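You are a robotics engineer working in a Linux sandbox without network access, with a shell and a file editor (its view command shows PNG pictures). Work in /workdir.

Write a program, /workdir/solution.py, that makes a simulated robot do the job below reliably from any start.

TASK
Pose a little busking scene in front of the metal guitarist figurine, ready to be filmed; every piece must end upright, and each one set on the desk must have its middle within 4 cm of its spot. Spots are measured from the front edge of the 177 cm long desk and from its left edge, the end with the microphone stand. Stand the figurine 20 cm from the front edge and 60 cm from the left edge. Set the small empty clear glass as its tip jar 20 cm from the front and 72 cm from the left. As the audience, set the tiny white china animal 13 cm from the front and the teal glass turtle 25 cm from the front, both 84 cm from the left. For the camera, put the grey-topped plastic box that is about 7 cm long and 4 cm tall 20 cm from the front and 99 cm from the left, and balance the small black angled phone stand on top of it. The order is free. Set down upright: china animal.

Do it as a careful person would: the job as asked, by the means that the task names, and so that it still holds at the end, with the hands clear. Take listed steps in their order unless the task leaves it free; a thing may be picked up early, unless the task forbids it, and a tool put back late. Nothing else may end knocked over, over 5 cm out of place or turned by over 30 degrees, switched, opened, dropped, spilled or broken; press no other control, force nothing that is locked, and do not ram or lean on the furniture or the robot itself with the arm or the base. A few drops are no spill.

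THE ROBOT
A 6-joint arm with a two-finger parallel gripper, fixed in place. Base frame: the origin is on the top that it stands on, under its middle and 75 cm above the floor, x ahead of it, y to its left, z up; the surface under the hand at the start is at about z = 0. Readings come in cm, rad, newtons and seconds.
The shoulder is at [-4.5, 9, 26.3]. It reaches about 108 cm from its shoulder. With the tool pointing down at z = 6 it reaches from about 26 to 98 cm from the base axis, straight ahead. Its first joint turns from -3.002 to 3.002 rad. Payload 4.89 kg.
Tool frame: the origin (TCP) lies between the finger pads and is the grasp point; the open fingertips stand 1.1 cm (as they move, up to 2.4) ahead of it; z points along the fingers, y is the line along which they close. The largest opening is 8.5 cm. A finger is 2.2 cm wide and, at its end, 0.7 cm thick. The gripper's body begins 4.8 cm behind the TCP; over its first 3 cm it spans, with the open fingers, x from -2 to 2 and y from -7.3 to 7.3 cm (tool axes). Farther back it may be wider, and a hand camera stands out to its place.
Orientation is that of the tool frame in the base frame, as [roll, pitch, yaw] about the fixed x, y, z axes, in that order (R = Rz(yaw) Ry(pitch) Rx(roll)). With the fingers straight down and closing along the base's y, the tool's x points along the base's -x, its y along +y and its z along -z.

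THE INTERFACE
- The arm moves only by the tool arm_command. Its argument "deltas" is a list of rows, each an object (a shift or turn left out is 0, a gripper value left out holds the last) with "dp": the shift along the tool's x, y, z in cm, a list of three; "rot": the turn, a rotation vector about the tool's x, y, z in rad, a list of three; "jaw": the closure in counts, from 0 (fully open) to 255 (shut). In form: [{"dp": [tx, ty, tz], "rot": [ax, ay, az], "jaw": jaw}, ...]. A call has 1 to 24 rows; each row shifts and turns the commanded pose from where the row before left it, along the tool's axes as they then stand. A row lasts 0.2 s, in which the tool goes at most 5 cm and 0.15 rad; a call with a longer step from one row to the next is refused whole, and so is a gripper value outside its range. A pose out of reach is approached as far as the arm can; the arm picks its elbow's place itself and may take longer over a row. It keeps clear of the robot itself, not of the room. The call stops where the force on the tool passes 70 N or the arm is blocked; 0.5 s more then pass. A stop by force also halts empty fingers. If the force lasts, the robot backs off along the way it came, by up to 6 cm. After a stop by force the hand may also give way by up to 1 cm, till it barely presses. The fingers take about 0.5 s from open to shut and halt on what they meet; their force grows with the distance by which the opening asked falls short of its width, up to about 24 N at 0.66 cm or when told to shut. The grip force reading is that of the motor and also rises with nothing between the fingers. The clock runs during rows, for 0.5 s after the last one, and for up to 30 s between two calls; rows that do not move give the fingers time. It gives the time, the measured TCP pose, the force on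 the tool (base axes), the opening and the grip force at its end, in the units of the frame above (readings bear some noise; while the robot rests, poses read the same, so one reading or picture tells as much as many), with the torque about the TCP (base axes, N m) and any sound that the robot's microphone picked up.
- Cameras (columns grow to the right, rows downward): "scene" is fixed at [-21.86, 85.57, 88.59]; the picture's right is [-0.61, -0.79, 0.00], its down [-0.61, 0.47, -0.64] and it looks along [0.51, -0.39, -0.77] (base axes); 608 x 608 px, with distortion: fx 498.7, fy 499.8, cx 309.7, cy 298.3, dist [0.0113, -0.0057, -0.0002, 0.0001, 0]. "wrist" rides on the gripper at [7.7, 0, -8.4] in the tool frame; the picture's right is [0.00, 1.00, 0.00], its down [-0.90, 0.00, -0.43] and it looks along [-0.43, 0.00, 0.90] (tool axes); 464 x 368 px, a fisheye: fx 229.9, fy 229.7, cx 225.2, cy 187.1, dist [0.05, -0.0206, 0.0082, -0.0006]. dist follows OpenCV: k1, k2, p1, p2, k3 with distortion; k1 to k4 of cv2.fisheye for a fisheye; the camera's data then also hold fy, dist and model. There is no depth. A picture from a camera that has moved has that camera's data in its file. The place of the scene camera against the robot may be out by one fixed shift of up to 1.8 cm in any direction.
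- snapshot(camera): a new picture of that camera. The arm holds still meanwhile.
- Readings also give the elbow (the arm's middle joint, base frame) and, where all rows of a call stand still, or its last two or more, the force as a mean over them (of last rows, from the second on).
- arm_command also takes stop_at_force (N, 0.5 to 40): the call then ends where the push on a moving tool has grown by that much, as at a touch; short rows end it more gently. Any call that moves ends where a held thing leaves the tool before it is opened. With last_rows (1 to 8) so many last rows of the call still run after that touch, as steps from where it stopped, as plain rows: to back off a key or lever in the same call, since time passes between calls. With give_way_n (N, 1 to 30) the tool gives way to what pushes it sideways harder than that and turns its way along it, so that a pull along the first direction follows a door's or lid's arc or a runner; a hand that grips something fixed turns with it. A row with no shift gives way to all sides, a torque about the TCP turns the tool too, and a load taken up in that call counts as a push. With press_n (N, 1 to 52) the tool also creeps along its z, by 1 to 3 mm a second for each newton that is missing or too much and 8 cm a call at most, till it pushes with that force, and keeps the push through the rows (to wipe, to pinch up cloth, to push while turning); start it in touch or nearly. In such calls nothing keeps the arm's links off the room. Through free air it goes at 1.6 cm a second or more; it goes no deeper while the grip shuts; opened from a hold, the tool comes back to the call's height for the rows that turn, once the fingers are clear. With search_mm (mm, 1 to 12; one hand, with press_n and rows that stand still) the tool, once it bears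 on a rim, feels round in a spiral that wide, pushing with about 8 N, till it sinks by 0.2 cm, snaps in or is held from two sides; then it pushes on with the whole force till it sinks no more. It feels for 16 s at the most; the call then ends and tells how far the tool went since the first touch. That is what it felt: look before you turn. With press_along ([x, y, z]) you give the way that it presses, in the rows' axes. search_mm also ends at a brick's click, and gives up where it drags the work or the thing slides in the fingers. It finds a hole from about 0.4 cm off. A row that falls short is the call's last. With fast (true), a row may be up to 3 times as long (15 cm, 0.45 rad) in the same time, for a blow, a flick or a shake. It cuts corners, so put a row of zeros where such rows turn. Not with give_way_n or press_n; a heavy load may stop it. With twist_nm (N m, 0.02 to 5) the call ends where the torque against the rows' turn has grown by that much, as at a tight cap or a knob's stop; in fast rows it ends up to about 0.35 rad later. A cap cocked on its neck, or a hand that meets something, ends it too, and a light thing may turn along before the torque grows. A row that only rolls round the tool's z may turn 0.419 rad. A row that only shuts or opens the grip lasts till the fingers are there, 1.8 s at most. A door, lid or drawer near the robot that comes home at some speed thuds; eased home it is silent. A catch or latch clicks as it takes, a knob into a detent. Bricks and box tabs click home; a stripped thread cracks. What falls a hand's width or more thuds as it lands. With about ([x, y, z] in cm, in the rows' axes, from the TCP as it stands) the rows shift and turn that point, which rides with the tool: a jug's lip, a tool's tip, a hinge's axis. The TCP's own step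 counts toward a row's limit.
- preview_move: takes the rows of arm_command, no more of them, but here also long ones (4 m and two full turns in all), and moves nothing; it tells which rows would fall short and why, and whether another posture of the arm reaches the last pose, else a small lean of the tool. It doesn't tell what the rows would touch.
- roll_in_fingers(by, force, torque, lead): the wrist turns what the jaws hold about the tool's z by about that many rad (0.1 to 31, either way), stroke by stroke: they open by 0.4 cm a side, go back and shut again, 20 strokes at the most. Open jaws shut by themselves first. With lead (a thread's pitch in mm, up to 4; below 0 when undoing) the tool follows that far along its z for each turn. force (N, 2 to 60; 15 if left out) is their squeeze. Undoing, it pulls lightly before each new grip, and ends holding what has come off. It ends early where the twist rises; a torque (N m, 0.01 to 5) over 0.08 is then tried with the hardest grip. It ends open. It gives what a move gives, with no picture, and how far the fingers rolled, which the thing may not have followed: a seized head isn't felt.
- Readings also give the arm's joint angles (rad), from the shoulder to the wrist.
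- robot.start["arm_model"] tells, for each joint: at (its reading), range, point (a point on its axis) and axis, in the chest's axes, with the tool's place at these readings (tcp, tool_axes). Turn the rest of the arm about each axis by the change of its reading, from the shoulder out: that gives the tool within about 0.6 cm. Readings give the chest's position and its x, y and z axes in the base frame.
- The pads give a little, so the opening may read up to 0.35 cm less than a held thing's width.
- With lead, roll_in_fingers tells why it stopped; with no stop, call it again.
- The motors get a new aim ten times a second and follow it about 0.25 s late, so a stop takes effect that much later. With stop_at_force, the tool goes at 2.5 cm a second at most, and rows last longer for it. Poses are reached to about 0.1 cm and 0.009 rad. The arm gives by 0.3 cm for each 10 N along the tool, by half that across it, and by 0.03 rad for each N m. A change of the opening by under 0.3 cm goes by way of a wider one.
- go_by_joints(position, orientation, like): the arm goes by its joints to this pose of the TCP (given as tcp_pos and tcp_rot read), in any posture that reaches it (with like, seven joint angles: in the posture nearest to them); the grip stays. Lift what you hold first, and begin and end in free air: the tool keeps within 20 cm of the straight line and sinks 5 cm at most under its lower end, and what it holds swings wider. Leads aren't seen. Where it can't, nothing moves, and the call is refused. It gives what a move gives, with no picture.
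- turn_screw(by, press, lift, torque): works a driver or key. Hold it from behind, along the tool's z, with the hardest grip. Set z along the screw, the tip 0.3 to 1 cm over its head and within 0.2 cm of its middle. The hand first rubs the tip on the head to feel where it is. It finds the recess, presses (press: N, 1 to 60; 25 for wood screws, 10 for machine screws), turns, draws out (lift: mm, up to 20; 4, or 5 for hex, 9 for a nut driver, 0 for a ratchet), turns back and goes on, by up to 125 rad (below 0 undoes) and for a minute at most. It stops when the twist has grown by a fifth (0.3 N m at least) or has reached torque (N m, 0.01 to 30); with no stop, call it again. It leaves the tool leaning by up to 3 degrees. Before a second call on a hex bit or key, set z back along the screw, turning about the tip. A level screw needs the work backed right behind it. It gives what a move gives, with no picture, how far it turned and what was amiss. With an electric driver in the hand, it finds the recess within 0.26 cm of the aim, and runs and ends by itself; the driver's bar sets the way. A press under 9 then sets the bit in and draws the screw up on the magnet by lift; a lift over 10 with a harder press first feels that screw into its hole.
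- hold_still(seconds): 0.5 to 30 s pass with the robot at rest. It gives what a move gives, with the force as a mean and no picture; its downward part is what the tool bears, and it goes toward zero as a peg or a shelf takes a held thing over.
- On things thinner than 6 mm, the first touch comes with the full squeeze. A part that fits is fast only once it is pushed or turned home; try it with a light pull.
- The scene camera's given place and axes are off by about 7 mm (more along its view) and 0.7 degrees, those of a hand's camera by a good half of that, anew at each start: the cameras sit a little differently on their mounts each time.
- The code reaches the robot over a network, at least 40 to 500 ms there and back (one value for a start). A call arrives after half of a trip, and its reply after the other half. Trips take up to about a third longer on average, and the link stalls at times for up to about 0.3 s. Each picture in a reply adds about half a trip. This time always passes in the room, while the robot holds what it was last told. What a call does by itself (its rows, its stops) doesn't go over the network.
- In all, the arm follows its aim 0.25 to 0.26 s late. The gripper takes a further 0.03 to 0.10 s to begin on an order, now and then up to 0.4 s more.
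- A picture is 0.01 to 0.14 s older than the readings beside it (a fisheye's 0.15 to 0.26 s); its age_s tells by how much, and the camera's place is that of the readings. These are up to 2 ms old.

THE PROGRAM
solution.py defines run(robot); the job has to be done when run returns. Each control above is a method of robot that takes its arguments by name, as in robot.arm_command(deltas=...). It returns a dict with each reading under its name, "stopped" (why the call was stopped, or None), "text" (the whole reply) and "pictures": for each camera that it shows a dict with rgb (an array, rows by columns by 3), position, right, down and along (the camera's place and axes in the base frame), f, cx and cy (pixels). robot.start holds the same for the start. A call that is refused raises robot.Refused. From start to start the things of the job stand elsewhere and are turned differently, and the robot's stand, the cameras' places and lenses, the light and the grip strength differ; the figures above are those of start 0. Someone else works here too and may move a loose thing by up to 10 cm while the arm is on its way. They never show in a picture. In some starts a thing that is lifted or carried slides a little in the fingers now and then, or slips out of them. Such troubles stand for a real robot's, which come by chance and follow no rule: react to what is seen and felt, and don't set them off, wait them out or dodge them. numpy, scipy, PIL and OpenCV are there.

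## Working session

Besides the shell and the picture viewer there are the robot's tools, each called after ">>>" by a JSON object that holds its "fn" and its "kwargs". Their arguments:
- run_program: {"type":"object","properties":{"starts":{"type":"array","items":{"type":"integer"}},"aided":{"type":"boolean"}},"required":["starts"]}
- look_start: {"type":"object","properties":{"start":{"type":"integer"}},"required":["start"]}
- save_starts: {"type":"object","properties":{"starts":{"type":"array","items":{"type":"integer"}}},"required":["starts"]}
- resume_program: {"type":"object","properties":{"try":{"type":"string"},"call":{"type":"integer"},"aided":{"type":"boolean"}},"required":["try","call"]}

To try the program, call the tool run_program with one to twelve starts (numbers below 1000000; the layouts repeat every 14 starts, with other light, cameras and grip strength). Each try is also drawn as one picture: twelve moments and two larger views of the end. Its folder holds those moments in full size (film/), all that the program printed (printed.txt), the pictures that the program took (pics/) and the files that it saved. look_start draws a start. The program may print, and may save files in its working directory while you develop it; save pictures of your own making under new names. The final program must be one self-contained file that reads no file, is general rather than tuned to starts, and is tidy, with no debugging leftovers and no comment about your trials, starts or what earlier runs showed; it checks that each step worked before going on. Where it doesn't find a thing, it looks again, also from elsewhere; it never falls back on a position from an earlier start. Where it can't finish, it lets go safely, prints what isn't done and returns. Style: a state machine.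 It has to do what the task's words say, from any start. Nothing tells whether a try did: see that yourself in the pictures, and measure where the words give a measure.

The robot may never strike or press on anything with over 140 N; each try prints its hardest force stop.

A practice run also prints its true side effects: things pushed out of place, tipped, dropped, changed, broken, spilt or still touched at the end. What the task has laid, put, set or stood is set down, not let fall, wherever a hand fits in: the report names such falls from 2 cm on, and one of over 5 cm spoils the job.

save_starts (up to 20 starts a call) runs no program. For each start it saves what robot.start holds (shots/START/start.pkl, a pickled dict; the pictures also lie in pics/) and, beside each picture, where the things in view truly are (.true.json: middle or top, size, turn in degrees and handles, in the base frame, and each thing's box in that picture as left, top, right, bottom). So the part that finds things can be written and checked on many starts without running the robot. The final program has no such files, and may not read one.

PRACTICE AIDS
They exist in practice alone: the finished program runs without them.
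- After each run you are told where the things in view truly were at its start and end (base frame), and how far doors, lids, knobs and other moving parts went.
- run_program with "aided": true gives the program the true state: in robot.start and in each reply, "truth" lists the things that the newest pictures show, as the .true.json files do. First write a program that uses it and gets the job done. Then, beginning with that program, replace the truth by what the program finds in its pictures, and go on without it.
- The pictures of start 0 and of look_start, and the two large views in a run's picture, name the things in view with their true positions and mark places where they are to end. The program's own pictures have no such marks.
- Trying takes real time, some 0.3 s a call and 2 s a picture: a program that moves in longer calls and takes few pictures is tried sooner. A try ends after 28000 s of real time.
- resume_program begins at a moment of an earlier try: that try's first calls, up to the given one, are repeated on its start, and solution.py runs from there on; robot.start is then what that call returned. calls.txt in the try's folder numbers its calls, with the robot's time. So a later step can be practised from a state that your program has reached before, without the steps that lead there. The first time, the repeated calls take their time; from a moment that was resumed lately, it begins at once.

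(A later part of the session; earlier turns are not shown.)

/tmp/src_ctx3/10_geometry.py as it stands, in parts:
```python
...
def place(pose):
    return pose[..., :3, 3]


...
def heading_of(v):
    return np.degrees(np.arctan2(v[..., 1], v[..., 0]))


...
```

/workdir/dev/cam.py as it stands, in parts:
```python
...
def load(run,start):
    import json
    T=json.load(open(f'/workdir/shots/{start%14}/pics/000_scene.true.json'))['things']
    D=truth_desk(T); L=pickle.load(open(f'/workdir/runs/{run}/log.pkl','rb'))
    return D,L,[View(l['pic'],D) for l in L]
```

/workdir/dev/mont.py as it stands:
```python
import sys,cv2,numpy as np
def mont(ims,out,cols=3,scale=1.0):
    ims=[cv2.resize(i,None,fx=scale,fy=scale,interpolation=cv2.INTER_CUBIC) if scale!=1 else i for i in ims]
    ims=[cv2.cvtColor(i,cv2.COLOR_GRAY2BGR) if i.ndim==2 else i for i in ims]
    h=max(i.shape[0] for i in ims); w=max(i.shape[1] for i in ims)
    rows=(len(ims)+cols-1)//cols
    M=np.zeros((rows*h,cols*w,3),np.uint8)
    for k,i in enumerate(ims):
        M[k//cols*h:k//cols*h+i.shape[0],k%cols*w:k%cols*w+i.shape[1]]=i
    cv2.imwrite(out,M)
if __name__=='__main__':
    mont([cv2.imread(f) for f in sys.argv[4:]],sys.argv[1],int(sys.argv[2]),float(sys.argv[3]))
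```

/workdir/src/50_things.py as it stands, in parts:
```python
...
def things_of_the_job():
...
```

```bash
cd /workdir && cat src/70_plan.py src/80_scene.py
```

```text
# ---------------------------------------------------------------- keeping clear


class Obstacles:
    """Points of the room's surfaces over a level floor, and the ways between them."""

    def __init__(self, arm, points, floor=0.0):
        self.arm, self.floor = arm, floor
        self.tree = cKDTree(points)

    def gaps(self, poses, balls, cap):
        """For each pose and ball, how near it comes to a point; anything beyond the cap counts as the cap."""
        centres, gaps = apply(poses, balls[:, :3]), np.empty(poses.shape[:-2] + (len(balls),))
        for radius in np.unique(balls[:, 3]):
            same = balls[:, 3] == radius
            gaps[..., same] = self.tree.query(centres[..., same, :], distance_upper_bound=cap + radius)[0] - radius
        return np.minimum(gaps, cap)

    def distance(self, poses, balls, cap):
        return self.gaps(poses, balls, cap).min(-1)

    def over_floor(self, poses, balls):
        return (apply(poses, balls[:, :3])[..., 2] - balls[:, 3]).min(-1) - self.floor

    def pushed(self, poses, width, opening):
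        """How far the fingers would push what is in their way as they move in to poses close together."""
        near = self.tree.data[self.tree.query_ball_point(place(poses).mean(0), opening / 2 + 3)]
        x, y, z = np.moveaxis(apply(np.linalg.inv(poses), near), -1, 0)
        hit = (np.abs(x) < 1.1) & (np.abs(y) > width / 2) & (np.abs(y) < opening / 2 + 0.7)
        return np.where(hit, tip_ahead(opening) - z, 0).max(-1, initial=0)

    def clearance(self, poses, balls, cap):
        """The same for the balls and the arm's links together; far below zero where the arm cannot go."""
        _, allowed, links = self.arm.posture(poses)
        found = self.tree.query(links, distance_upper_bound=cap + LINK_RADIUS)[0]
        beside_links = np.minimum(found, links[..., 2]).min(-1) - LINK_RADIUS
        return np.where(allowed, np.minimum(self.distance(poses, balls, cap), beside_links), -9.0)

    def way_up(self, pose, balls):
        """Small steps, each to the roomiest place, till a load is off its support and clear of its neighbours."""
        steps = -0.5 * tool_pose(0 * Z, *lattice(range(0, 360, 30), range(0, 76, 15)).T)[:, :3, 2]
        poses, room, height = [pose], 0.0, 0.0
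        while len(poses) < 16 and (height < LIFT or room < 1.2):
            ways = steps[steps[:, 2] > 0.35 * (height < LIFT)]
            gaps = self.gaps(shift(ways) @ poses[-1], balls, 1.5)
            best = np.argmin(((1.5 - gaps) ** 6).sum(1) - 0.1 * ways[:, 2])
            poses.append(shift(ways[best]) @ poses[-1])
            room, height = gaps[best].min(), height + ways[best, 2]
        return np.array(poses)

    def route(self, start, end, balls, margin, detours=True):
        """Straight legs that keep the margin, or near their ends the room that there is; None if there are none."""
        def room(poses):
            return np.minimum(self.clearance(poses, balls, margin), 2 * self.over_floor(poses, balls))

        ends = np.stack([start, end])
        at_ends = np.maximum(room(ends), -0.5) - 0.15

        def leg(a, b):
            poses = self.arm.line(a, b)
            if poses is None:
                return None
            apart = np.linalg.norm(place(poses)[:, None] - place(ends), axis=-1)
            needed = np.minimum((at_ends + 0.12 * apart).min(1), margin)
            return poses if all(np.all(room(poses[k::3]) >= needed[k::3]) for k in (1, 2, 3)) else None

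        def ways_out(pose):
            ways = []
            for back in (0 * Z, -4 * pose[:3, 2], -8 * pose[:3, 2], -6 * Y, -14 * Y, 5 * Z - 6 * Y):
                first = leg(pose, shift(back) @ pose)
                for rise in (0, 2, 4.5, 8, 12, 18, 26) if first is not None else ():
                    second = leg(first[-1], shift(rise * Z) @ first[-1])
                    if second is None:
                        break
                    ways.append(([first, second], np.linalg.norm(back) + rise + 2 * bool(rise) + 2 * back.any()))
            return ways

        direct = leg(start, end)
        if direct is not None:
            return [direct]
        pairs = sorted(product(ways_out(start), ways_out(end)), key=lambda pair: pair[0][1] + pair[1][1]
                       + np.linalg.norm(place(pair[0][0][1][-1] - pair[1][0][1][-1])))
        for (out, _), (back, _) in pairs[:120] + pairs[120::6]:
            across = leg(out[1][-1], back[1][-1])
            if across is not None:
                return [poses for poses in (*out, across, back[1][::-1], back[0][::-1])
                        if not np.allclose(poses[0], poses[-1])]
        for heading in range(0, 360, 90) if detours else ():
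            hub = tool_pose(OPEN_AIR, heading)
            halves = [self.route(a, b, balls, margin, False) for a, b in ((start, hub), (hub, end))]
            if None not in halves:
                return halves[0] + halves[1]
        return None

    def viewpoints(self, eye, target, balls):
        """Tool poses that put the camera at the eye and the target well in its picture, the handiest first."""
        heading, lean = lattice(range(0, 360, 15), range(-60, 61, 10)).T
        poses = tool_pose(0 * Z, heading, lean)
        poses = shift(eye - poses[:, :3, :3] @ CAMERA_PLACE) @ poses
        off = np.degrees(np.arccos((poses[:, :3, :3] @ BEST_SIGHT @ unit(target - eye)).clip(-1, 1)))
        poses, off = poses[off < 28], off[off < 28]
        room = np.minimum(self.clearance(poses, balls, 5), self.over_floor(poses, balls))
        travel = np.abs(self.arm.posture(poses)[0] - self.arm.posture(self.arm.aim)[0])[:, 3:].sum(1)
        order = np.argsort((off / 12) ** 2 + travel + (5 - room) ** 2)
        return poses[order[room[order] > 2]]


@dataclass
class Plan:
    """How a thing is taken and where it is put."""
    grasp: np.ndarray           # the tool in the thing's frame
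    pick: np.ndarray
    put: np.ndarray
    load: np.ndarray            # the hand and the thing as balls in the tool frame
    width: float
    opening: float


def cramped(obstacles, poses, thing, width):
    """The cost of moving the fingers in, closing them and raising the hand at each pose; inf where there is no room."""
    wide, narrow = hand_balls(thing.opening_for(width)), hand_balls(width)
    cost = np.where(obstacles.over_floor(poses, narrow) > 0.03, 0.0, np.inf)
    for back, balls in ((0, wide), (0, narrow), (1.2, wide), (2.5, wide), (4.5, wide), (STANDOFF, wide)):
        padded = balls + np.outer(np.where(balls[:, 2] < -3, 0.4, 0), [0, 0, 0, 1])
        left = np.isfinite(cost)
        room = obstacles.clearance(poses[left] @ shift(-back * Z), padded, 1.6)
        tightness = 10 * np.minimum(room - 0.8, 0) ** 2 + (1.6 - room)
        cost[left] = np.where(room > -0.35, np.maximum(cost[left], tightness), np.inf)
    x_up, y_up, z_up = poses[:, 2, :3].T
    close = np.flatnonzero(np.isfinite(cost) & (cost > 3))
    if len(close):
        cost[close] += 10 * z_up[close] ** 2 * obstacles.pushed(poses[close], width, thing.opening_for(width))
    return cost + 4 * np.minimum(x_up, 0) ** 2 + 30 * y_up ** 2 + 2 * (1 + z_up)


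def plans_for(thing, goals, goal_costs, at_pick, at_put):
    """Ways to take the thing and put it at one of the goals, the roomiest first."""
    body = thinned(thing.points, 0.8)
    body = np.c_[body, np.full(len(body), 0.2)]
    room = at_put.distance(shift(LIFT * Z) @ goals, body, 1.5)
    goals, goal_costs = goals[room > 0.3], (goal_costs + 5 * (1.5 - room) ** 2)[room > 0.3]
    goals, goal_costs = goals[np.argsort(goal_costs)[:100]], np.sort(goal_costs)[:100]
    if len(goals) == 0:
        return
    picks, widths, costs = thing.grasps()
    grasps = np.linalg.inv(thing.pose) @ picks
    for width in np.unique(widths):
        same = np.flatnonzero(widths == width)
        puts = goals[0] @ grasps[same]
        costs[same] += cramped(at_pick, picks[same], thing, width) + 30 * puts[:, 2, 1] ** 2
        costs[same[at_put.over_floor(puts, hand_balls(width)) < 0.03]] = np.inf
    order, options = np.argsort(costs)[:np.isfinite(costs).sum()], []
    for index in order[:16].tolist() + order[16:400:12].tolist():
        puts = goals @ grasps[index]
        if options and costs[index] > min(options)[0] + 2:
            break
        rolled = np.abs(at_put.arm.posture(puts)[0] - at_put.arm.posture(picks[index])[0])[:, 5]
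        totals = costs[index] + goal_costs + cramped(at_put, puts, thing, widths[index]) + 0.3 * rolled
        options += [(totals[best], index, best) for best in np.argsort(totals)[:3] if np.isfinite(totals[best])]
    for _, index, best in sorted(options)[:8]:
        grasp, width = grasps[index], widths[index]
        load = np.vstack([hand_balls(width), np.c_[apply(np.linalg.inv(grasp), body[:, :3]), body[:, 3]]])
        yield Plan(grasp, picks[index], goals[best] @ grasp, load, width, thing.opening_for(width))


# ---------------------------------------------------------------- what is known of the room


class Scene:
    """The pictures so far, the room's surfaces and the places of the things."""

    def __init__(self, arm):
        self.arm, self.things = arm, things_of_the_job()
        self.views, self.mount, self.surfaces = [], np.eye(4), np.empty((0, 3))
        self.desk = None

    def named(self, name):
        return next(thing for thing in self.things if thing.name == name)

    def known(self, but=None):
        return [thing for thing in self.things if thing.pose is not None and thing is not but]

    def picture(self):
        shown = self.arm.robot.snapshot(camera="wrist")["pictures"]["wrist"]
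        self.views.append(View(shown, self.arm.frame @ self.arm.pose, self.arm.opening))
        self.pose_views()
        return self.views[-1]

    def pose_views(self):
        for view in self.views:
            view.pose = np.linalg.inv(self.arm.frame) @ view.reported @ self.mount

    def calibrate(self):
        self.mount = mount_error(self.views[:40])
        self.pose_views()

    def adopt_frame(self, frame):
        self.arm.adopt_frame(frame)
        self.pose_views()

    def front_frame(self, under_hand):
        """A frame with x along the desk's front edge, which is the long edge near the robot's stand."""
        base = self.arm.base
        self.desk = desk_tone(self.views, base, under_hand)
        normal, distance, length = longest_edge(
            self.views, self.desk, under_hand - 100, under_hand + 100, np.arange(0, 360, 0.5), base, (3, 30))
        return shift(base + distance * normal) @ turn(Z, heading_of(normal) + 90) if length > 30 else None

    def corner_frame(self):
        """The frame of the desk's front left corner, from the frame of its front edge."""
        base = self.arm.base
        self.desk = desk_tone(self.views, base, base * X - 100 * X + 10 * Y)
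        normal, distance, length = longest_edge(
            self.views, self.desk, (-DESK_LENGTH, -8), (0, 8), np.arange(267, 273, 0.1), base, (3, 30), 0.25)
        _, left, depth = longest_edge(
            self.views, self.desk, (-DESK_LENGTH, 1), (0, 26), [heading_of(normal) - 90], base, (40, DESK_LENGTH), 0.25)
        frame = shift(base + distance * normal) @ turn(Z, heading_of(normal) + 90) @ shift(-left * X)
        return frame if length > 30 and depth > 8 else None

    def scan(self, views, nearest, cell, wanted):
        """Maps a part of the room anew, all but the things whose places are known."""
        points = scanned_surfaces([view.without(self.known()) for view in views], nearest, cell,
                                  lambda found: wanted(found) & (found[:, 2] > 0.9))
        self.surfaces = np.vstack([self.surfaces[~wanted(self.surfaces)], points[points[:, 2] > 1.3]])

    def drop_specks(self, thing):
        """Stereo makes up small specks beside a thing that has been painted out."""
        raised = self.surfaces[:, 2] > thing.support + 0.8
        near = np.flatnonzero(raised & (cKDTree(thing.surface).query(self.surfaces)[0] < 3))
        counts = cKDTree(self.surfaces[raised]).query_ball_point(self.surfaces[near], 1.5, return_length=True)
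        self.surfaces = np.delete(self.surfaces, near[counts < 45], 0)

    @property
    def shelf(self):
        """The height at which most of the raised surfaces lie."""
        return np.argmax(np.bincount(np.rint(self.surfaces[self.surfaces[:, 2] > 18, 2]).astype(int), minlength=1))

    def tall_parts(self):
        """What stands well above the shelf, such as a plain screen, is taken to go on upward unseen."""
        tall = thinned(self.surfaces[self.surfaces[:, 2] > self.shelf + 8.5], 1.0)
        tall = tall[cKDTree(tall).query(tall, 5)[0][:, -1] < 2.2]
        return thinned(np.vstack([tall + rise * Z for rise in range(1, 32)]), 1.0)

    def obstacles(self, but=None, floor=0.0):
        """All that the hand must avoid; a floor stands in for the mapped surfaces up to its height."""
        points = [self.surfaces[self.surfaces[:, 2] > floor + 0.8], self.tall_parts()]
        if floor > 10:
            low = points[0][points[0][:, 2] < floor + 4]
            points += [low[low[:, 2] > floor + 0.8 + drop] - drop * Z for drop in np.arange(0.5, 3.2, 0.5)]
        points += [apply(thing.last_pose if thing.pose is None else thing.pose, thing.points) for thing in self.things
                   if thing is not but and not (thing.pose is None and thing.last_pose is None)]
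        return Obstacles(self.arm, np.vstack(points), floor)

    def lose(self, thing, pose=None):
        thing.last_pose = thing.pose if pose is None else pose
        thing.pose, thing.studied = None, False

    def find(self, thing, views, near=None, reach=0.0):
        """Looks for a thing within reach of a place, or else all over the desk and the shelf."""
        low, high, levels = (20, 0), (self.arm.base[0] - 8, 90 if thing.shelved else 55), [0]
        if near is not None:
            low, high = near[:2] - reach, near[:2] + reach
        if thing.shelved and (near is None or near[2] > 10):
            levels = [self.shelf + 0.6] + [0] * (near is None)
        box = self.named("box")
        if thing.name == "phone stand" and box.upright and near is not None:
            levels.append(box.height)
        fits = likely_poses(thing, views, self.desk, self.known(thing), low, high, levels,
                            near is not None and thing.topples)
        if fits and fits[0][0] > SURE:
            thing.pose = fits[0][1]
        elif thing.pose is not None:
            self.lose(thing)

    def unchanged(self, view, target=None, held=None):
        """Whether all that a picture shows near the hand is where it was. What is not has to be found anew.

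        Glare and shade can hide a thing from one picture, so only the first two misses of each thing count."""
        gone = []
        for thing in self.known(held):
            sighting = Sighting(thing, [view], thing.centre, self.desk, self.known(thing))
            if np.linalg.norm(thing.centre - place(view.pose)) > 32 or sighting.matches(thing.pose)[2, 0] < 0.5:
                continue
            pose = sighting.fitted(thing.pose, (0, 1), 0.3)
            leeway = 0.7 if thing is target else 1.5
            if sighting.quality(pose) < thing.glimpse or np.linalg.norm(place(pose - thing.pose)) > leeway:
                thing.alarms += 1
                gone += [thing] * (thing.alarms <= 2)
            elif thing is target and sighting.quality(pose) > 0.6:
                thing.pose = pose
        for thing in gone:
            self.lose(thing)
        return not gone

    def is_placed(self, thing):
        if not thing.upright:
            return False
        if thing.name == "phone stand":
            box = self.named("box")
            return (self.is_placed(box) and abs(thing.support - box.height) < 1
                    and np.linalg.norm((thing.centre - box.centre)[:2]) < 1.8)
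        return thing.support < 1 and np.linalg.norm(thing.centre[:2] - thing.spot) < 2.8

    def goals(self, thing):
        """Poses in which the thing would count as placed, and their costs."""
        if thing.name == "phone stand":
            return self.named("box").pose @ shift(self.named("box").height * Z) @ turn(Z, [0, 180]), np.zeros(2)
        offsets = np.vstack([0 * Z, toward(np.arange(0, 360, 60)), 2 * toward(np.arange(30, 390, 60))])
        return self.resting(thing, np.eye(4), offsets + (*thing.spot, 0), 2 * np.linalg.norm(offsets, axis=1), 10)

    def parking(self, thing):
        """Poses on the desk away from all spots, standing or lying as the thing now does, and their costs."""
        places = lattice(np.arange(44, 112, 4), np.arange(8, 40, 4), [0])
        places = places[cKDTree([other.spot for other in self.things]).query(places[:, :2])[0] > 10]
        room = self.obstacles(thing).distance(shift(places + 5 * Z), np.zeros((1, 4)), 12)
        return self.resting(thing, thing.pose, places, 0.05 * np.linalg.norm(places - thing.centre, axis=1) - room, 45)

    @staticmethod
    def resting(thing, pose, places, costs, step):
        """The thing, tilted as in the pose, with its middle over each place and turned every way."""
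        middle, lowest = apply(pose, [thing.middle])[0], apply(pose, thing.corners)[:, 2].min()
        turned = turn(Z, np.arange(0, 360, step)) @ shift((-middle[0], -middle[1], -lowest)) @ pose
        return (shift(places)[:, None] @ turned).reshape(-1, 4, 4), np.repeat(costs, len(turned))
```

```bash
cd /workdir && cat dev/log.py ev.sh; cat dev/v1.py; ls runs | tail -30
```

```text
# ======== dev logging
import pickle, time, sys, traceback
NAMES={'guitarist figurine':'guitarist figurine','small glass':'glass','project box':'box','phone stand':'phone stand','teal glass turtle':'turtle','small china animal':'china animal'}
LOG=dict(views=[],events=[],maps=[]); TRUE={}; RAW={}; CTX=dict(state='',job=None)
def truth_frame(T):
    x=[x for x in T if x['name']=='desk front strip'][0]
    return shift([*x['top'][:2],0])@turn(Z,x['yaw'])@shift([-87,-14.5,0])
def note(*a):
    j=CTX['job']; s='%6.1f %5.0f %-9s '%(j.arm.reading['time'],time.process_time(),CTX['state'])+' '.join(str(np.round(x,2)) if isinstance(x,(np.ndarray,float)) else str(x) for x in a)
    LOG['events'].append(s); open('events.txt','a').write(s+'\n')
def take_truth(T):
    for x in T or []:
        if x['name'] not in NAMES and 'centre' in x and x['name'] in RAW and np.linalg.norm(np.subtract(x['centre'],RAW[x['name']]['centre']))>.4 and CTX['job']: note('OTHER-MOVED',x['name'],place(np.linalg.inv(LOG['F'])@shift(RAW[x['name']]['centre'])),place(np.linalg.inv(LOG['F'])@shift(x['centre'])))
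        RAW[x['name']]=x
        n=NAMES.get(x['name'])
        if n:
            p=shift([*x['centre'][:2],x['foot_top_z'][0]])@turn(Z,x['yaw'])
            if n=='guitarist figurine': p=p@shift([-1.38,.05,0])@turn(Z,23.5)
            if n=='turtle': p=p@shift([-1.1,0,0])
            j=CTX['job']
            if n in TRUE and j and np.linalg.norm(place(p-TRUE[n][0]))>.4 and not (j.thing is not None and j.thing.name==n and j.grip is not None):
                Fi=np.linalg.inv(LOG['F']); note('TRUE-MOVED',n,place(Fi@TRUE[n][0]),place(Fi@p),'tilt',x['tilt'])
            TRUE[n]=(p,x['tilt'])
class Spy:
    def __init__(s,r): s.r=r; s.start=r.start; s.Refused=r.Refused
    def preview_move(s,**k):
        try: o=s.r.preview_move(**k)
        except s.Refused as e: note('preview refused',str(e)[:100]); raise
        if 'would fall short' in o: note('preview short',o['would fall short'][-130:])
        return o
    def hold_still(s,**k): return s.r.hold_still(**k)
    def arm_command(s,**k):
        o=s.r.arm_command(**k); take_truth(o.get('truth'))
        if o['stopped']: note('stopped',o['stopped'][:70],place(np.linalg.inv(CTX['job'].arm.frame)@shift(o['tcp_pos'])),o['wrist_force'],o['opening'])
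        for key in o:
            if key.startswith('out of reach'): note('SHORT',o[key][:120])
        if 'jaw' in k['deltas'][-1]: note('jaw',k['deltas'][-1]['jaw'],o['opening'],o['gripper_force'],o['wrist_force'])
        return o
    def snapshot(s,**k):
        o=s.r.snapshot(**k); take_truth(o.get('truth')); j=CTX['job']; pic=dict(o['pictures']['wrist']); pic['rgb']=cv2.imencode('.png',np.asarray(pic['rgb']))[1]
        LOG['views'].append(dict(pic=pic,tool=j.arm.frame@j.arm.pose,opening=j.arm.opening,state=CTX['state'],thing=j.thing and j.thing.name,true=dict(TRUE),
            shown=[NAMES[x['name']] for x in o.get('truth') or [] if x['name'] in NAMES],belief={t.name:j.arm.frame@t.pose for t in j.scene.known()},frame=j.arm.frame,time=j.arm.reading['time']))
        return o
def wrap(name):
    f=getattr(Job,name)
    def g(self):
        CTX['state']=name
        try: r=f(self)
        except Trouble as e: note('TROUBLE',e); raise
        t=self.thing; extra=[]
        if name in('survey','study'): LOG['maps'].append((name,self.arm.frame,self.scene.surfaces.astype(np.float32)))
        if name=='reach' and r is State.APPROACH:
            p=self.plan; G=p.pick; note('plan pick',place(G),'z',G[:3,2],'x',G[:3,0],'inobj',place(p.grasp),'put',place(p.put),'z',p.put[:3,2])
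        if t is not None and t.pose is not None and t.name in TRUE and name in('reach','approach','study','search','release'):
            T=np.linalg.inv(self.arm.frame)@TRUE[t.name][0]; extra=['err',place(t.pose-T),'yaw',(heading_of(t.pose[:3,0])-heading_of(T[:3,0])+180)%360-180,'tilt',TRUE[t.name][1]]
        if name in('grasp','lift','carry','set_down') and self.plan: extra=['open',self.arm.opening,'F',self.arm.reading['wrist_force'],'at',place(self.arm.pose-(self.plan.pick if name in('grasp','lift') else self.plan.put)),'tilt',TRUE.get(t.name,(0,0))[1]]
        if name!='choose': note('->',r.name,t and t.name,*extra)
        return r
    setattr(Job,name,g)
for _s in State:
    if _s is not State.DONE: wrap(_s.name.lower())
_lp=likely_poses
def likely_poses(thing,views,*a):
    r=_lp(thing,views,*a); note('find',thing.name,len(views),' | '.join('%.2f (%.1f,%.1f,%.1f)%s'%(q,*place(p),'' if p[2,2]>.95 else ' LYING') for q,p in r[:3])); return r
_un=Scene.unchanged
def _unchanged(self,view,target=None,held=None):
    out=[]
    for t in self.known():
        s=Sighting(t,[view],t.centre,self.desk,self.known(t))
        if np.linalg.norm(t.centre-place(view.pose))<32 and s.matches(t.pose)[2,0]>.5:
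            p=s.fitted(t.pose,(0,1),.3); out.append('%s%s %.2f/%.2f'%('*'*(t is held),t.name[:5],s.quality(p),np.linalg.norm(place(p-t.pose))))
    r=_un(self,view,target,held); note('check',r,', '.join(out)); return r
Scene.unchanged=_unchanged
_cf=Scene.corner_frame
def _corner(self):
    f=_cf(self)
    if f is not None and 'F' in LOG: E=np.linalg.inv(LOG['F'])@self.arm.frame@f; note('frame',apply(E,[[60,20,0],[99,20,0]])[:,:2].ravel(),self.desk)
    return f
Scene.corner_frame=_corner
def run(robot):
    if robot.start.get('truth'): LOG['F']=truth_frame(robot.start['truth']); take_truth(robot.start['truth'])
    LOG['start']={k:v for k,v in robot.start.items() if k not in('pictures','text')}
    job=CTX['job']=Job(Spy(robot))
    try: job.run()
    finally:
        LOG['frame']=job.arm.frame; LOG['mount']=job.scene.mount; pickle.dump(LOG,open('log.pkl','wb'))
#!/bin/bash
# ./ev.sh run from to [pattern]
awk -v a=${2:-0} -v b=${3:-99999} '$1>=a && $1<=b' /workdir/runs/$1/events.txt | grep -v "jack plug\|-> GRASP\|-> CARRY\|-> RELEASE\|recover ->\|recover   ->\|-> CHOOSE.*tilt [0-3]$\|-> APPROACH\| jaw \|set_down  stopped" | grep -E "${4:-.}" | sed 's/array//g; s/guitarist //; s/china //; s/phone //; s/  */ /g; s/stopped in row/row/; s/the force on the tool changed by as much as was ask[ed]*/touch/; s/\[ /[/g; s/ \]/]/g; s/ F \[[^]]*\]//; s/inobj \[[^]]*\] //' | cut -c1-150
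from lib import *
import re
t=things_of_the_job()[-1]; H=np.array(t.pinches[0]); num=lambda s:np.array(re.findall(r'-?\d+\.?\d*(?:e-?\d+)?',s),float)
rows=[]
for f in sorted(glob.glob('/workdir/runs/0[12][901]_*/events.txt')):
    if '/010' in f or '/011' in f: continue
    ev=open(f).read().split('\n'); run=f.split('/')[-2]
    for i,l in enumerate(ev):
        if 'approach  -> GRASP china' in l:
            pl=[x for x in ev[:i] if 'plan pick' in x][-1]; n=num(pl.split('plan pick')[1]); pick,z,x,inobj=n[:3],n[3:6],n[6:9],n[9:12]
            e=num(l.split('err')[1]); err,dyaw,tilt0=e[:3],e[3],e[4]
            if tilt0>10 or abs(dyaw)>20: continue
            nx=[]; 
            for m in ev[i+1:]:
                nx.append(m)
                if 'TROUBLE' in m or 'release   ->' in m: break
            g=[m for m in nx if '-> LIFT' in m]; c=[m for m in nx if '-> SET_DOWN' in m]; jw=[num(m.split('jaw')[1])[:3] for m in nx if 'grasp     jaw' in m]
            at=num(g[0].split(' at ')[1])[:3] if g else np.zeros(3)
            L=pickle.load(open(f.replace('events.txt','log.pkl'),'rb')); tm=float(l.split()[0]); v=min(L['views'],key=lambda v:abs(v['time']-tm)); T=np.linalg.inv(v['frame'])@v['true']['china animal'][0]; del L
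            B=shift(place(T)+err)@turn(Z,heading_of(T[:3,0])+dyaw); G=shift(apply(B,[inobj])[0]+at); G[:3,:3]=Rotation.from_matrix(np.c_[x,np.cross(z,x),z]).as_matrix()
            R=np.linalg.inv(T)@G
            if R[1,1]<0: R=R@turn(Z,180)
            w=jw[0][1]; h=apply(np.linalg.inv(R@shift(tip_ahead(1.4)*Z)),[H])[0]; hb=apply(np.linalg.inv(np.linalg.inv(B)@G@shift(tip_ahead(1.4)*Z)),[H])[0]
            print('%-11s close %3.0f head %4.0f lean %2.0f true'%(run,heading_of(R[:3,1]),heading_of(R[:3,2]),np.degrees(np.arccos(-R[2,2]))),h,'plan %.2f'%hb[2],'asked %.2f'%np.interp(jw[0][0],[180,255],[2.53,0]),'w',[(j[1].item(),j[2].item()) for j in jw],'tilt',g[0].split()[-1] if g else 'X',c[0].split()[-1] if c else 'X')
010_start0
011_start0
012_start0
013_start0
013_start2
013_start9
014_start2
015_start14
015_start17
016_start17
017_start17
018_start17
019_start10
019_start3
019_start4
019_start5
020_start11
020_start12
020_start13
020_start15
020_start16
020_start20
020_start7
020_start8
021_start0
021_start1
021_start14
021_start2
021_start6
021_start9
```

```bash
cd /workdir/dev && timeout 500 python3 v1.py 2>&1 | cut -c1-200
```

```text
019_start10 close 132 head   42 lean 40 true [-0.08  0.07 -0.41] plan -0.46 asked 1.05 w [(1.48, 23.2)] tilt 2 4
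019_start3  close  66 head  156 lean 50 true [ 0.67 -0.18 -0.49] plan -0.61 asked 1.15 w [(1.5, 9.1)] tilt 5 5
019_start4  close  64 head  154 lean 50 true [ 0.46 -0.17 -0.39] plan -0.62 asked 1.15 w [(1.38, 9.0)] tilt 10 9
019_start5  close  64 head  154 lean 45 true [ 0.62 -0.22 -0.39] plan -0.54 asked 1.15 w [(1.4, 11.6)] tilt 12 11
020_start11 close  65 head  155 lean 50 true [ 0.62 -0.03 -0.6 ] plan -0.65 asked 1.15 w [(1.49, 7.6)] tilt 8 9
020_start12 close  65 head  155 lean 50 true [ 0.54 -0.32 -0.38] plan -0.47 asked 1.15 w [(1.43, 8.8)] tilt 12 11
020_start13 close  64 head  154 lean 50 true [ 0.71 -0.27 -0.31] plan -0.51 asked 1.15 w [(1.43, 4.5)] tilt 9 10
020_start15 close  65 head  154 lean 50 true [ 0.64 -0.25 -0.54] plan -0.60 asked 1.15 w [(1.46, 8.5)] tilt 9 8
020_start16 close 107 head   16 lean  5 true [ 0.11 -0.   -0.88] plan -0.97 asked 1.15 w [(1.63, 11.8)] tilt 4 4
020_start20 close 179 head  -91 lean 40 true [ 0.63  0.14 -0.21] plan -0.49 asked 1.25 w [(1.69, 11.6)] tilt 4 10
020_start7  close  65 head  155 lean 50 true [ 0.51 -0.09 -0.23] plan -0.39 asked 1.15 w [(1.35, 4.4), (1.35, 15.8)] tilt 9 9
020_start8  close  66 head  156 lean 50 true [ 0.7  -0.13 -0.32] plan -0.51 asked 1.15 w [(1.41, 6.4)] tilt 7 X
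020_start8  close  65 head  154 lean 15 true [ 0.01 -0.12 -0.42] plan -0.55 asked 0.95 w [(1.36, 9.5)] tilt 7 3
021_start1  close  65 head  155 lean 50 true [ 0.56 -0.1  -0.37] plan -0.52 asked 1.15 w [(1.39, 11.4)] tilt 9 9
021_start14 close  64 head  154 lean 50 true [ 0.43 -0.09 -0.32] plan -0.46 asked 1.15 w [(1.35, 8.0), (1.35, 19.8)] tilt 8 14
021_start2  close 115 head   25 lean 35 true [-0.28 -0.   -0.51] plan -0.86 asked 1.05 w [(1.52, 18.4)] tilt 3 2
021_start6  close   4 head  -86 lean 45 true [-0.01 -0.14 -0.41] plan -0.55 asked 1.15 w [(1.18, 0.0), (0.78, 2.1), (0.39, 0.0), (2.54, 0.1)] tilt X X
021_start6  close  15 head  -75 lean 55 true [ 0.13 -0.27 -0.44] plan -0.46 asked 1.25 w [(1.66, 21.0)] tilt 10 14
021_start9  close  66 head  156 lean 50 true [ 0.42 -0.03 -0.54] plan -0.58 asked 1.15 w [(1.48, 10.7)] tilt 11 10
```

```bash
cd /workdir && grep -n "animal" runs/021_start14/events.txt | cut -c1-190 | tail -40; echo; grep -A14 "approach  -> GRASP china" runs/021_start14/events.txt | cut -c1-170 | head -40
```

```text
13: 125.8    63 survey    find china animal 20 0.82 (59.7,73.1,25.5) | 0.49 (80.4,48.0,0.0) | 0.49 (44.4,65.1,0.0)
126: 454.4   108 study     find china animal 7 0.85 (59.6,73.2,25.4) | 0.39 (62.0,77.5,25.1) | 0.07 (61.9,69.7,25.2)
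127: 454.4   117 study     -> CHOOSE china animal err [ 0.11 -0.01  0.05] yaw -1.35 tilt 3
131: 502.5   130 reach     -> APPROACH china animal err [ 0.11 -0.01  0.05] yaw -1.35 tilt 3
133: 507.1   130 approach  -> GRASP china animal err [ 0.11 -0.09  0.05] yaw -1.35 tilt 3
136: 513.3   130 grasp     -> LIFT china animal open 1.35 F [-0.2, 0.2, -0.4] at [ 0.02 -0.05  0.1 ] tilt 8
137: 516.6   131 lift      -> CARRY china animal open 1.35 F [-0.4, 0.2, 0.4] at [ 0.83 -0.7   3.14] tilt 8
141: 535.7   132 carry     -> SET_DOWN china animal open 1.2 F [0.4, -0.1, -0.6] at [0.08 0.01 1.49] tilt 14
143: 539.0   132 set_down  -> RELEASE china animal open 1.2 F [0.1, -0.1, 0.6] at [0.09 0.03 0.3 ] tilt 14
145: 540.9   132 release   TRUE-MOVED china animal [85.1 12.5 -0.6] [85.  11.3 -1.1] tilt 105
147: 544.0   132 release   -> CHOOSE china animal
149: 567.9   136 search    find china animal 4 0.83 (84.3,12.9,1.0) LYING
150: 567.9   136 search    -> CHOOSE china animal err [-0.19  1.37  2.12] yaw -3.21 tilt 105
151: 604.1   148 study     find china animal 6 0.81 (84.3,12.9,0.9) LYING
152: 604.1   152 study     -> CHOOSE china animal err [-0.21  1.39  2.04] yaw -0.4 tilt 105
156: 637.0   169 reach     -> APPROACH china animal err [-0.21  1.39  2.04] yaw -0.4 tilt 105
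158: 641.4   169 approach  -> GRASP china animal err [-0.21  1.39  2.04] yaw -0.4 tilt 105
160: 646.9   169 grasp     -> LIFT china animal open 1.61 F [1.4, 0.6, 0.3] at [-0.06  0.06  0.03] tilt 109
161: 649.0   169 lift      -> CARRY china animal open 1.61 F [-0.3, 0.0, 0.0] at [-0.04  0.06  1.47] tilt 109
163: 664.8   170 carry     -> SET_DOWN china animal open 1.59 F [-0.2, -0.3, 0.5] at [-0.1  -0.06  1.5 ] tilt 6
165: 668.6   170 set_down  -> RELEASE china animal open 1.59 F [-0.2, 0.5, 1.5] at [-0.08 -0.06 -0.05] tilt 6
168: 673.1   170 release   -> CHOOSE china animal err [ 0.18 -0.05  0.1 ] yaw -7.0 tilt 3
178: 694.5   175 review    find china animal 4 0.76 (83.8,13.0,0.0)
179: 694.5   175 review    -> CHOOSE china animal
180: 694.5   175 finish    -> DONE china animal

 507.1   130 approach  -> GRASP china animal err [ 0.11 -0.09  0.05] yaw -1.35 tilt 3
 510.4   130 grasp     jaw 220.91 1.35 8.0 [0.5, 0.3, 0.0]
 512.0   130 grasp     jaw 231.28 1.35 19.8 [-0.2, 0.2, -0.4]
 513.3   130 grasp     -> LIFT china animal open 1.35 F [-0.2, 0.2, -0.4] at [ 0.02 -0.05  0.1 ] tilt 8
 516.6   131 lift      -> CARRY china animal open 1.35 F [-0.4, 0.2, 0.4] at [ 0.83 -0.7   3.14] tilt 8
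 516.6   132 carry     OTHER-MOVED jack plug [67.8 35.   0.5] [61.7 48.   0.5]
 523.2   132 carry     OTHER-MOVED jack plug [61.7 48.   0.5] [67.8 35.   0.5]
 535.7   132 carry     check True phone 0.88/0.74, turtl 0.72/0.08
 535.7   132 carry     -> SET_DOWN china animal open 1.2 F [0.4, -0.1, -0.6] at [0.08 0.01 1.49] tilt 14
 535.7   132 set_down  stopped stopped in row 8: the force on the tool changed by as much as was aske [82.88 13.14  3.27] [0.1, -0.1, 0.6] 1.2
 539.0   132 set_down  -> RELEASE china animal open 1.2 F [0.1, -0.1, 0.6] at [0.09 0.03 0.3 ] tilt 14
 539.0   132 release   jaw 180.89 2.47 0.0 [0.6, 0.3, -0.4]
 540.9   132 release   TRUE-MOVED china animal [85.1 12.5 -0.6] [85.  11.3 -1.1] tilt 105
 544.0   132 release   check False phone 0.77/0.83, turtl 0.74/0.12, china 0.37/1.20
 544.0   132 release   -> CHOOSE china animal
--
 641.4   169 approach  -> GRASP china animal err [-0.21  1.39  2.04] yaw -0.4 tilt 105
 644.8   169 grasp     jaw 223.87 1.61 20.2 [1.4, 0.6, 0.3]
 646.9   169 grasp     -> LIFT china animal open 1.61 F [1.4, 0.6, 0.3] at [-0.06  0.06  0.03] tilt 109
 649.0   169 lift      -> CARRY china animal open 1.61 F [-0.3, 0.0, 0.0] at [-0.04  0.06  1.47] tilt 109
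 664.8   170 carry     check True glass 0.41/0.77, turtl 0.73/0.15
 664.8   170 carry     -> SET_DOWN china animal open 1.59 F [-0.2, -0.3, 0.5] at [-0.1  -0.06  1.5 ] tilt 6
 664.8   170 set_down  stopped stopped in row 11: the force on the tool changed by as much as was ask [86.13 12.09  2.91] [-0.2, 0.5, 1.5] 1.59
 668.6   170 set_down  -> RELEASE china animal open 1.59 F [-0.2, 0.5, 1.5] at [-0.08 -0.06 -0.05] tilt 6
 668.6   170 release   jaw 183.85 2.35 0.0 [1.3, 0.1, 0.9]
 673.1   170 release   check True turtl 0.78/0.35, china 0.48/0.38
 673.1   170 release   -> CHOOSE china animal err [ 0.18 -0.05  0.1 ] yaw -7.0 tilt 3
 673.1   170 review    jaw 0.0 8.52 0.1 [-0.6, -0.3, -0.3]
 689.9   171 review    OTHER-MOVED jack plug [67.8 35.   0.5] [61.7 48.   0.5]
 694.5   171 review    OTHER-MOVED jack plug [61.7 48.   0.5] [67.8 35.   0.5]
 694.5   171 review    OTHER-MOVED jack plug [67.8 35.   0.5] [61.7 48.   0.5]
```

```bash
cd /workdir/dev && cat inject.py; cat e3.py; cat lib.py; python3 - <<'E'
import json,glob
f=sorted(glob.glob('/workdir/shots/*/pics/*.true.json')+glob.glob('/workdir/shots/*/*.true.json'))[:6]
for g in f:
    T=json.load(open(g)); T=T if isinstance(T,list) else T.get('things',T)
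    for x in T:
        if 'animal' in x['name']: print(x); raise SystemExit
E
```

```text
# ======== experiment harness: state from an earlier log
def inject(robot,run,cachef):
    L=pickle.load(open(f'/workdir/runs/{run}/log.pkl','rb')); D=pickle.load(open(f'/workdir/cache/{cachef}.pkl','rb'))
    spy=Spy(robot); spy.start=dict(robot.start,arm_model=L['start']['arm_model']); spy.start['chest position']=L['start']['chest position']
    LOG['F']=L['F']; LOG['start']=L['start']; job=CTX['job']=Job(spy); job.arm.adopt_frame(L['F']); S=job.scene
    S.desk,S.surfaces,S.mount=D['desk'],D['surfaces'],L['mount']; S.calibrate=lambda:None
    for o in S.things: o.pose=D['poses'][o.name]
    t=job.thing=S.named(D['name']); S.drop_specks(t); t.studied=True; job.resume=State.CHOOSE; take_truth(robot.start.get('truth'))
    return job,t
def states(job,state,until):
    while state not in until:
        try: state=getattr(job,state.name.lower())()
        except Trouble as e: job.troubles+=1; state=State.RECOVER
    return state
def raw(name):
    x=RAW[name]; return place(np.linalg.inv(LOG['F'])@shift(x['centre'])).round(2),round(x['yaw'],1),x['tilt']
def run(robot):
    job,t=inject(robot,'015_start17','015_start17_animal_0'); arm,S=job.arm,job.scene
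    S.lose(t,np.linalg.inv(LOG['F'])@shift([*RAW['small china animal']['centre'][:2],0])); arm.aim=arm.pose
    try:
      for d in (None,180,0,45,135,225):
        if d is not None:
            P=np.linalg.inv(LOG['F'])@TRUE[t.name][0]; h=heading_of(P[:3,0])+d; c=apply(P,[(-.6,-.1,2.1)])[0]
            a=tool_pose(c-2.5*toward(h)+(2.4+.2)*Z,heading_of(P[:3,0])+d+90); job.rise(); arm.set_opening(0.); S.things.remove(t)
            job.travel(job.empty_route(shift(8*Z)@a,0.),FREE_SPEED); S.things.append(t); arm.slide(-8.3*Z,1.5); arm.slide(3.4*toward(h),.6); arm.slide(12*Z,2); S.lose(t); t.tries=0; S.picture()
            note('EXP pushed',d,raw('small china animal'))
        states(job,State.CHOOSE,(State.REVIEW,State.FINISH,State.SURVEY)); S.picture()
        note('EXP after',raw('small china animal'),t.tries)
        if TRUE[t.name][1]>20: break
    finally: LOG['frame']=arm.frame; LOG['mount']=S.mount; pickle.dump(LOG,open('log.pkl','wb'))
import sys,glob,json,pickle,time,os
sys.path.insert(0,'/workdir/dev')
from mont import mont
def _src(upto='89'):
    for f in sorted(glob.glob('/workdir/src/*.py')):
        if os.path.basename(f)[:2]<=upto: exec(compile(open(f).read(),f,'exec'),globals())
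_src()
np.set_printoptions(precision=2,suppress=True,linewidth=160)
def truth_things(start): return json.load(open(f'/workdir/shots/{start%14}/pics/000_scene.true.json'))['things']+json.load(open(f'/workdir/shots/{start%14}/pics/000_wrist.true.json'))['things']
def truth_frame(T):
    x=[x for x in T if x['name']=='desk front strip'][0]
    return shift([*x['top'][:2],0])@turn(Z,x['yaw'])@shift([-87,-14.5,0])
CAM=shift([7.7,0,-8.4]); CAM[:3,:3]=np.array([[0,1,0],unit([-.902,0,-.431]),unit([-.431,0,.902])]).T
def oldviews(run,start,n=24):
    F=truth_frame(truth_things(start)); out=[]
    for f in sorted(glob.glob(f'/workdir/runs/{run}/pics/*wrist.png'))[:n]:
        j=json.load(open(f[:-3]+'json')); j['rgb']=cv2.imread(f)[...,::-1]
        p=shift(j['position']); p[:3,:3]=np.array([j['right'],j['down'],j['along']]).T
        out.append(View(j,p@np.linalg.inv(CAM),8.5))
    return F,out
def save(ims,cols,scale=1.,name='a'):
    mont([np.ascontiguousarray(i[...,::-1]) if i.ndim==3 else i for i in ims],f'/workdir/pics/{name}.png',cols,scale)
def loadlog(run,calibrated=True):
    L=pickle.load(open(f'/workdir/runs/{run}/log.pkl','rb')); Fi=np.linalg.inv(L['F'] if 'F' in L else L['frame']); V=[]
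    for v in L['views']:
        p=dict(v['pic']); p['rgb']=cv2.imdecode(p['rgb'],1); w=View(p,v['tool'],v['opening']); w.pose=Fi@w.reported@L['mount']
        w.state,w.thing,w.time,w.shown,w.tool,w.opening=v['state'],v['thing'],v['time'],v['shown'],Fi@v['tool'],v['opening']
        w.true={n:(Fi@p,t) for n,(p,t) in v['true'].items()}; w.belief={n:Fi@p for n,p in v['belief'].items()}; V.append(w)
    return L,V
def crop(v,p,half=4.,size=220,img=None):
    c=v.project(np.array(p,float)); r=half/np.linalg.norm(np.array(p)-place(v.pose))*230; k=size/2/r
    M=np.array([[k,0,size/2-k*c[0]],[0,k,size/2-k*c[1]]]); return cv2.warpAffine(v.rgb if img is None else img,M,(size,size),flags=cv2.INTER_CUBIC),M

def tone_of(L,V): return desk_tone(V[:9],apply(np.linalg.inv(L['F']),[[6,0,0]])[0],np.array([25.,10,0]))
def err(t,pose,T):
    d=place(pose-T); y=(heading_of(pose[:3,0])-heading_of(T[:3,0])+t.symmetry/2)%t.symmetry-t.symmetry/2
    return '%5.2f %5.2f %5.2f %4.0f'%(*d,y)

class FakeRobot:
    class Refused(Exception): pass
    def __init__(s,start): s.start=start
def scene_of(L,V):
    arm=Arm(FakeRobot(L['start'])); arm.adopt_frame(L['F']); S=Scene(arm); S.desk=tone_of(L,V)
    n,Fr,P=L['maps'][0]; S.surfaces=apply(np.linalg.inv(L['F'])@Fr,P); return S
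def cached(f):
    D=pickle.load(open(f,'rb')); arm=Arm(FakeRobot(D['start'])); arm.adopt_frame(D['F']); S=Scene(arm); S.desk=D['desk']; S.surfaces=D['surfaces']
    for o in S.things: o.pose=D['poses'][o.name]
    S.drop_specks(S.named(D["name"])); return S,S.named(D["name"])
{'name': 'small china animal', 'centre': [59.0, 77.0, 26.7], 'size': [2.8, 1.7, 2.7], 'yaw': -90.0, 'tilt': 3, 'foot_top_z': [25.3, 28.1], 'box': [69, 215, 88, 230]}
```

```bash
cd /workdir/dev && cat > w1.py <<'E'
from lib import *
import re
t=things_of_the_job()[-1]
for f in sorted(glob.glob('/workdir/runs/0[12][901]_*/log.pkl')):
    if '/010' in f or '/011' in f: continue
    L=pickle.load(open(f,'rb')); V=L['views']; run=f.split('/')[-2]
    for i,v in enumerate(V):
        if v['state']=='carry' and v['thing']=='china animal' and V[i-1]['state']=='approach':
            a=V[i-1]; T0,t0=a['true']['china animal']; T1,t1=v['true']['china animal']
            if t0>10: continue
            B0=a['belief']['china animal']; B1=v['belief']['china animal']
            P=B1@np.linalg.inv(B0)@T0
            D=np.linalg.inv(P)@T1
            nx=V[i+1]; T2,t2=nx['true']['china animal']; D2=np.linalg.inv(P)@T2
            print('%-11s'%run,'held',place(D),'yaw %5.1f'%heading_of(D[:3,0]),'tilt',t1,'| after',place(D2),'yaw %5.1f'%heading_of(D2[:3,0]),t2)
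E
timeout 500 python3 w1.py
```

```text
019_start10 held [ 0.12 -0.1  -0.17] yaw  -0.5 tilt 4 | after [ 1.2   0.77 -1.66] yaw  -1.5 3
019_start3  held [ 0.   -0.11  0.01] yaw -14.5 tilt 5 | after [-1.76  0.6  -1.59] yaw -14.5 3
019_start4  held [-0.06 -0.05 -0.08] yaw -12.5 tilt 9 | after [-1.84  0.7  -1.38] yaw -12.5 3
019_start5  held [ 0.    0.02 -0.2 ] yaw  -9.9 tilt 11 | after [-1.48  0.51 -1.6 ] yaw  -8.9 3
020_start11 held [-0.11 -0.03 -0.03] yaw -12.2 tilt 9 | after [-1.93  0.64 -1.54] yaw -11.2 3
020_start12 held [-0.15  0.03 -0.1 ] yaw  -7.1 tilt 11 | after [-2.02  0.49 -1.4 ] yaw  -7.1 3
020_start13 held [-0.23  0.04 -0.01] yaw -12.7 tilt 10 | after [-2.02  0.56 -1.42] yaw -12.7 3
020_start15 held [-0.08 -0.07  0.02] yaw -12.1 tilt 8 | after [-1.77  0.6  -1.69] yaw -12.1 3
020_start16 held [ 0.04  0.02 -0.19] yaw   6.0 tilt 8 | after [ 0.49  0.89 -1.49] yaw   6.0 3
020_start16 held [-0.01  0.08 -0.08] yaw  -0.5 tilt 4 | after [-0.    0.17 -1.38] yaw   0.5 3
020_start20 held [-0.09 -0.29 -0.49] yaw -10.0 tilt 10 | after [-0.39 -1.59 -1.6 ] yaw -10.0 3
020_start7  held [-0.22 -0.02 -0.26] yaw -11.4 tilt 9 | after [-1.67  0.48 -1.65] yaw -11.4 3
020_start8  held [-0.07 -0.21 -0.07] yaw  -9.6 tilt 3 | after [-0.5   0.05 -1.47] yaw  -9.6 3
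021_start1  held [-0.01 -0.14 -0.16] yaw -10.3 tilt 9 | after [-0.19 -0.26 -1.46] yaw -10.3 3
021_start14 held [-0.33  0.1  -0.55] yaw  -9.5 tilt 14 | after [ 0.52  1.47 -2.54] yaw -29.5 105
021_start2  held [-0.08 -0.1  -0.01] yaw  -0.4 tilt 2 | after [-0.17 -0.11 -1.21] yaw  -0.4 3
021_start6  held [ 0.26 -0.46 -0.53] yaw -17.6 tilt 14 | after [ 0.78  1.54 -2.63] yaw  -9.6 105
021_start9  held [-0.2  -0.09 -0.11] yaw  -7.6 tilt 10 | after [-0.15 -0.29 -1.51] yaw  -7.6 3
```

```bash
cd /workdir && for r in runs/019_* runs/020_* runs/021_*; do echo -n "$(basename $r): "; grep -E "SET_DOWN china|RELEASE china" $r/events.txt | sed 's/.*animal open//; s/F \[[^]]*\]//; s/  */ /g' | tr '\n' '|'; echo; done; cat dev/v2.py; cat runs/021_start14/calls.txt | sed -n '150,175p' | cut -c1-140
```

```text
019_start10:  1.43 at [ 1.1 -0.56 1.66] tilt 4| 1.43 at [-0.03 0.04 0.23] tilt 4|
019_start3:  1.5 at [-1.76 -0.49 1.58] tilt 5| 1.5 at [0.09 0.06 0.01] tilt 5|
019_start4:  1.38 at [-2.05 -0.28 1.41] tilt 9| 1.38 at [-0.14 -0.1 0.04] tilt 9|
019_start5:  1.4 at [0.8 1.41 1.62] tilt 11| 1.4 at [-0.06 0.06 0.1 ] tilt 11|
020_start11:  1.49 at [-1.94 -0.09 1.48] tilt 9| 1.49 at [ 0.05 0.11 -0.05] tilt 8|
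020_start12:  1.39 at [0.8 1.69 1.38] tilt 11| 1.39 at [-0.16 0.07 -0.03] tilt 11|
020_start13:  1.43 at [-1.89 -0.21 1.47] tilt 10| 1.43 at [-0.06 0.15 0.03] tilt 9|
020_start15:  1.46 at [-1.7 -0.14 1.66] tilt 8| 1.46 at [ 0.13 0.09 -0.01] tilt 8|
020_start16:  1.89 at [-0.28 0.97 1.5 ] tilt 8| 1.89 at [-0.07 0.06 0.21] tilt 8| 1.63 at [0.03 0.06 1.38] tilt 4| 1.63 at [ 0.05 -0.11 0.08] tilt 4|
020_start20:  1.54 at [ 1.15 -0.59 1.64] tilt 10| 1.49 at [0.07 0.2 0.47] tilt 10|
020_start7:  1.35 at [-1.63 -0.25 1.65] tilt 9| 1.35 at [-0. -0.1 0.29] tilt 9|
020_start8:  1.36 at [0.43 0.1 1.49] tilt 3| 1.36 at [-0.06 0.17 0.15] tilt 3|
021_start0:  2.86 at [-0.07 -0.02 1.31] tilt 83| 2.86 at [-0.04 -0.05 -0.06] tilt 84| 1.55 at [ 0.05 -0.1 1.45] tilt 5| 1.55 at [ 0.02 -0.13 0.01] tilt 5|
021_start1:  1.39 at [-0.11 -0.05 1.47] tilt 9| 1.39 at [-0.04 0.03 0.11] tilt 9|
021_start14:  1.2 at [0.08 0.01 1.49] tilt 14| 1.2 at [0.09 0.03 0.3 ] tilt 14| 1.59 at [-0.1 -0.06 1.5 ] tilt 6| 1.59 at [-0.08 -0.06 -0.05] tilt 6|
021_start2:  1.52 at [-0.02 -0.06 1.47] tilt 2| 1.52 at [ 0.08 -0.05 0.32] tilt 2|
021_start6:  1.55 at [ 0.21 -0.15 1.53] tilt 14| 1.55 at [ 0.16 -0.17 0.19] tilt 14| 1.6 at [-0. -0.02 1.56] tilt 3| 1.6 at [-0.07 0.04 -0.04] tilt 2|
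021_start9:  1.48 at [0.32 0.22 1.49] tilt 10| 1.48 at [ 0.18 0.21 -0.05] tilt 10|
from lib import *
t=things_of_the_job()[-1]; ims=[]
for run in sys.argv[1:]:
    L,V=loadlog(run); W=[v for v in V if v.state=='carry' and v.thing==t.name][:1]
    for v in W:
        B=v.belief[t.name]; c=apply(B,[t.heart])[0]; im,M=crop(v,c,2.6,300); im=im.copy()
        for part in t.parts:
            px=v.project(apply(B,part))@M[:,:2].T+M[:,2]; cv2.polylines(im,[cv2.convexHull(np.int32(px))],True,(255,0,0),1)
        cv2.putText(im,run[4:]+' tilt %d'%v.true[t.name][1],(5,15),0,.5,(255,255,0)); ims.append(im); print(run,'yaw true-belief',(heading_of(v.true[t.name][0][:3,0])-heading_of(B[:3,0])+180)%360-180,place(v.true[t.name][0]-B))
save(ims,4)
150 340.1 s arm_command
151 340.5 s snapshot
152 358.7 s preview_move
153 359.8 s arm_command
154 365.5 s arm_command
155 370.4 s arm_command
156 375.2 s arm_command
157 375.6 s snapshot
158 378.0 s arm_command
159 378.3 s snapshot
160 384.3 s arm_command
161 387.5 s arm_command
162 393.1 s arm_command
163 398.9 s arm_command
164 401.8 s arm_command
165 402.2 s snapshot
166 404.9 s arm_command
167 406.8 s arm_command
168 409.8 s arm_command
169 410.2 s snapshot
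170 411.0 s preview_move
171 415.7 s arm_command
172 416.1 s snapshot
173 416.8 s preview_move
174 419.3 s arm_command
175 419.7 s snapshot
```

```bash
cd /workdir/dev && timeout 500 python3 v2.py 019_start3 019_start4 019_start5 020_start11 020_start12 020_start13 020_start7 021_start9 021_start14 021_start6 020_start20 021_start2
```

```text
019_start3 yaw true-belief -14.471668874439473 [ 0.01  0.18 -0.08]
019_start4 yaw true-belief -10.666576421136341 [ 0.24  0.1  -0.21]
019_start5 yaw true-belief -7.899069929416157 [-0.01 -0.16 -0.32]
020_start11 yaw true-belief -11.575003726966798 [ 0.09  0.05 -0.08]
020_start12 yaw true-belief -6.459035610843671 [-0.06 -0.22 -0.19]
020_start13 yaw true-belief -10.777966241586569 [ 0.36  0.13 -0.17]
020_start7 yaw true-belief -10.533580342322239 [ 0.31  0.11 -0.35]
021_start9 yaw true-belief -7.509156129551656 [ 0.1  0.1 -0.2]
021_start14 yaw true-belief -8.16220865515757 [ 0.44  0.13 -0.6 ]
021_start6 yaw true-belief -14.343249788369206 [-0.47  0.2  -0.53]
020_start20 yaw true-belief -9.221796205453188 [-0.31  0.3  -0.65]
021_start2 yaw true-belief -1.3608295679590015 [ 0.07  0.1  -0.36]
```

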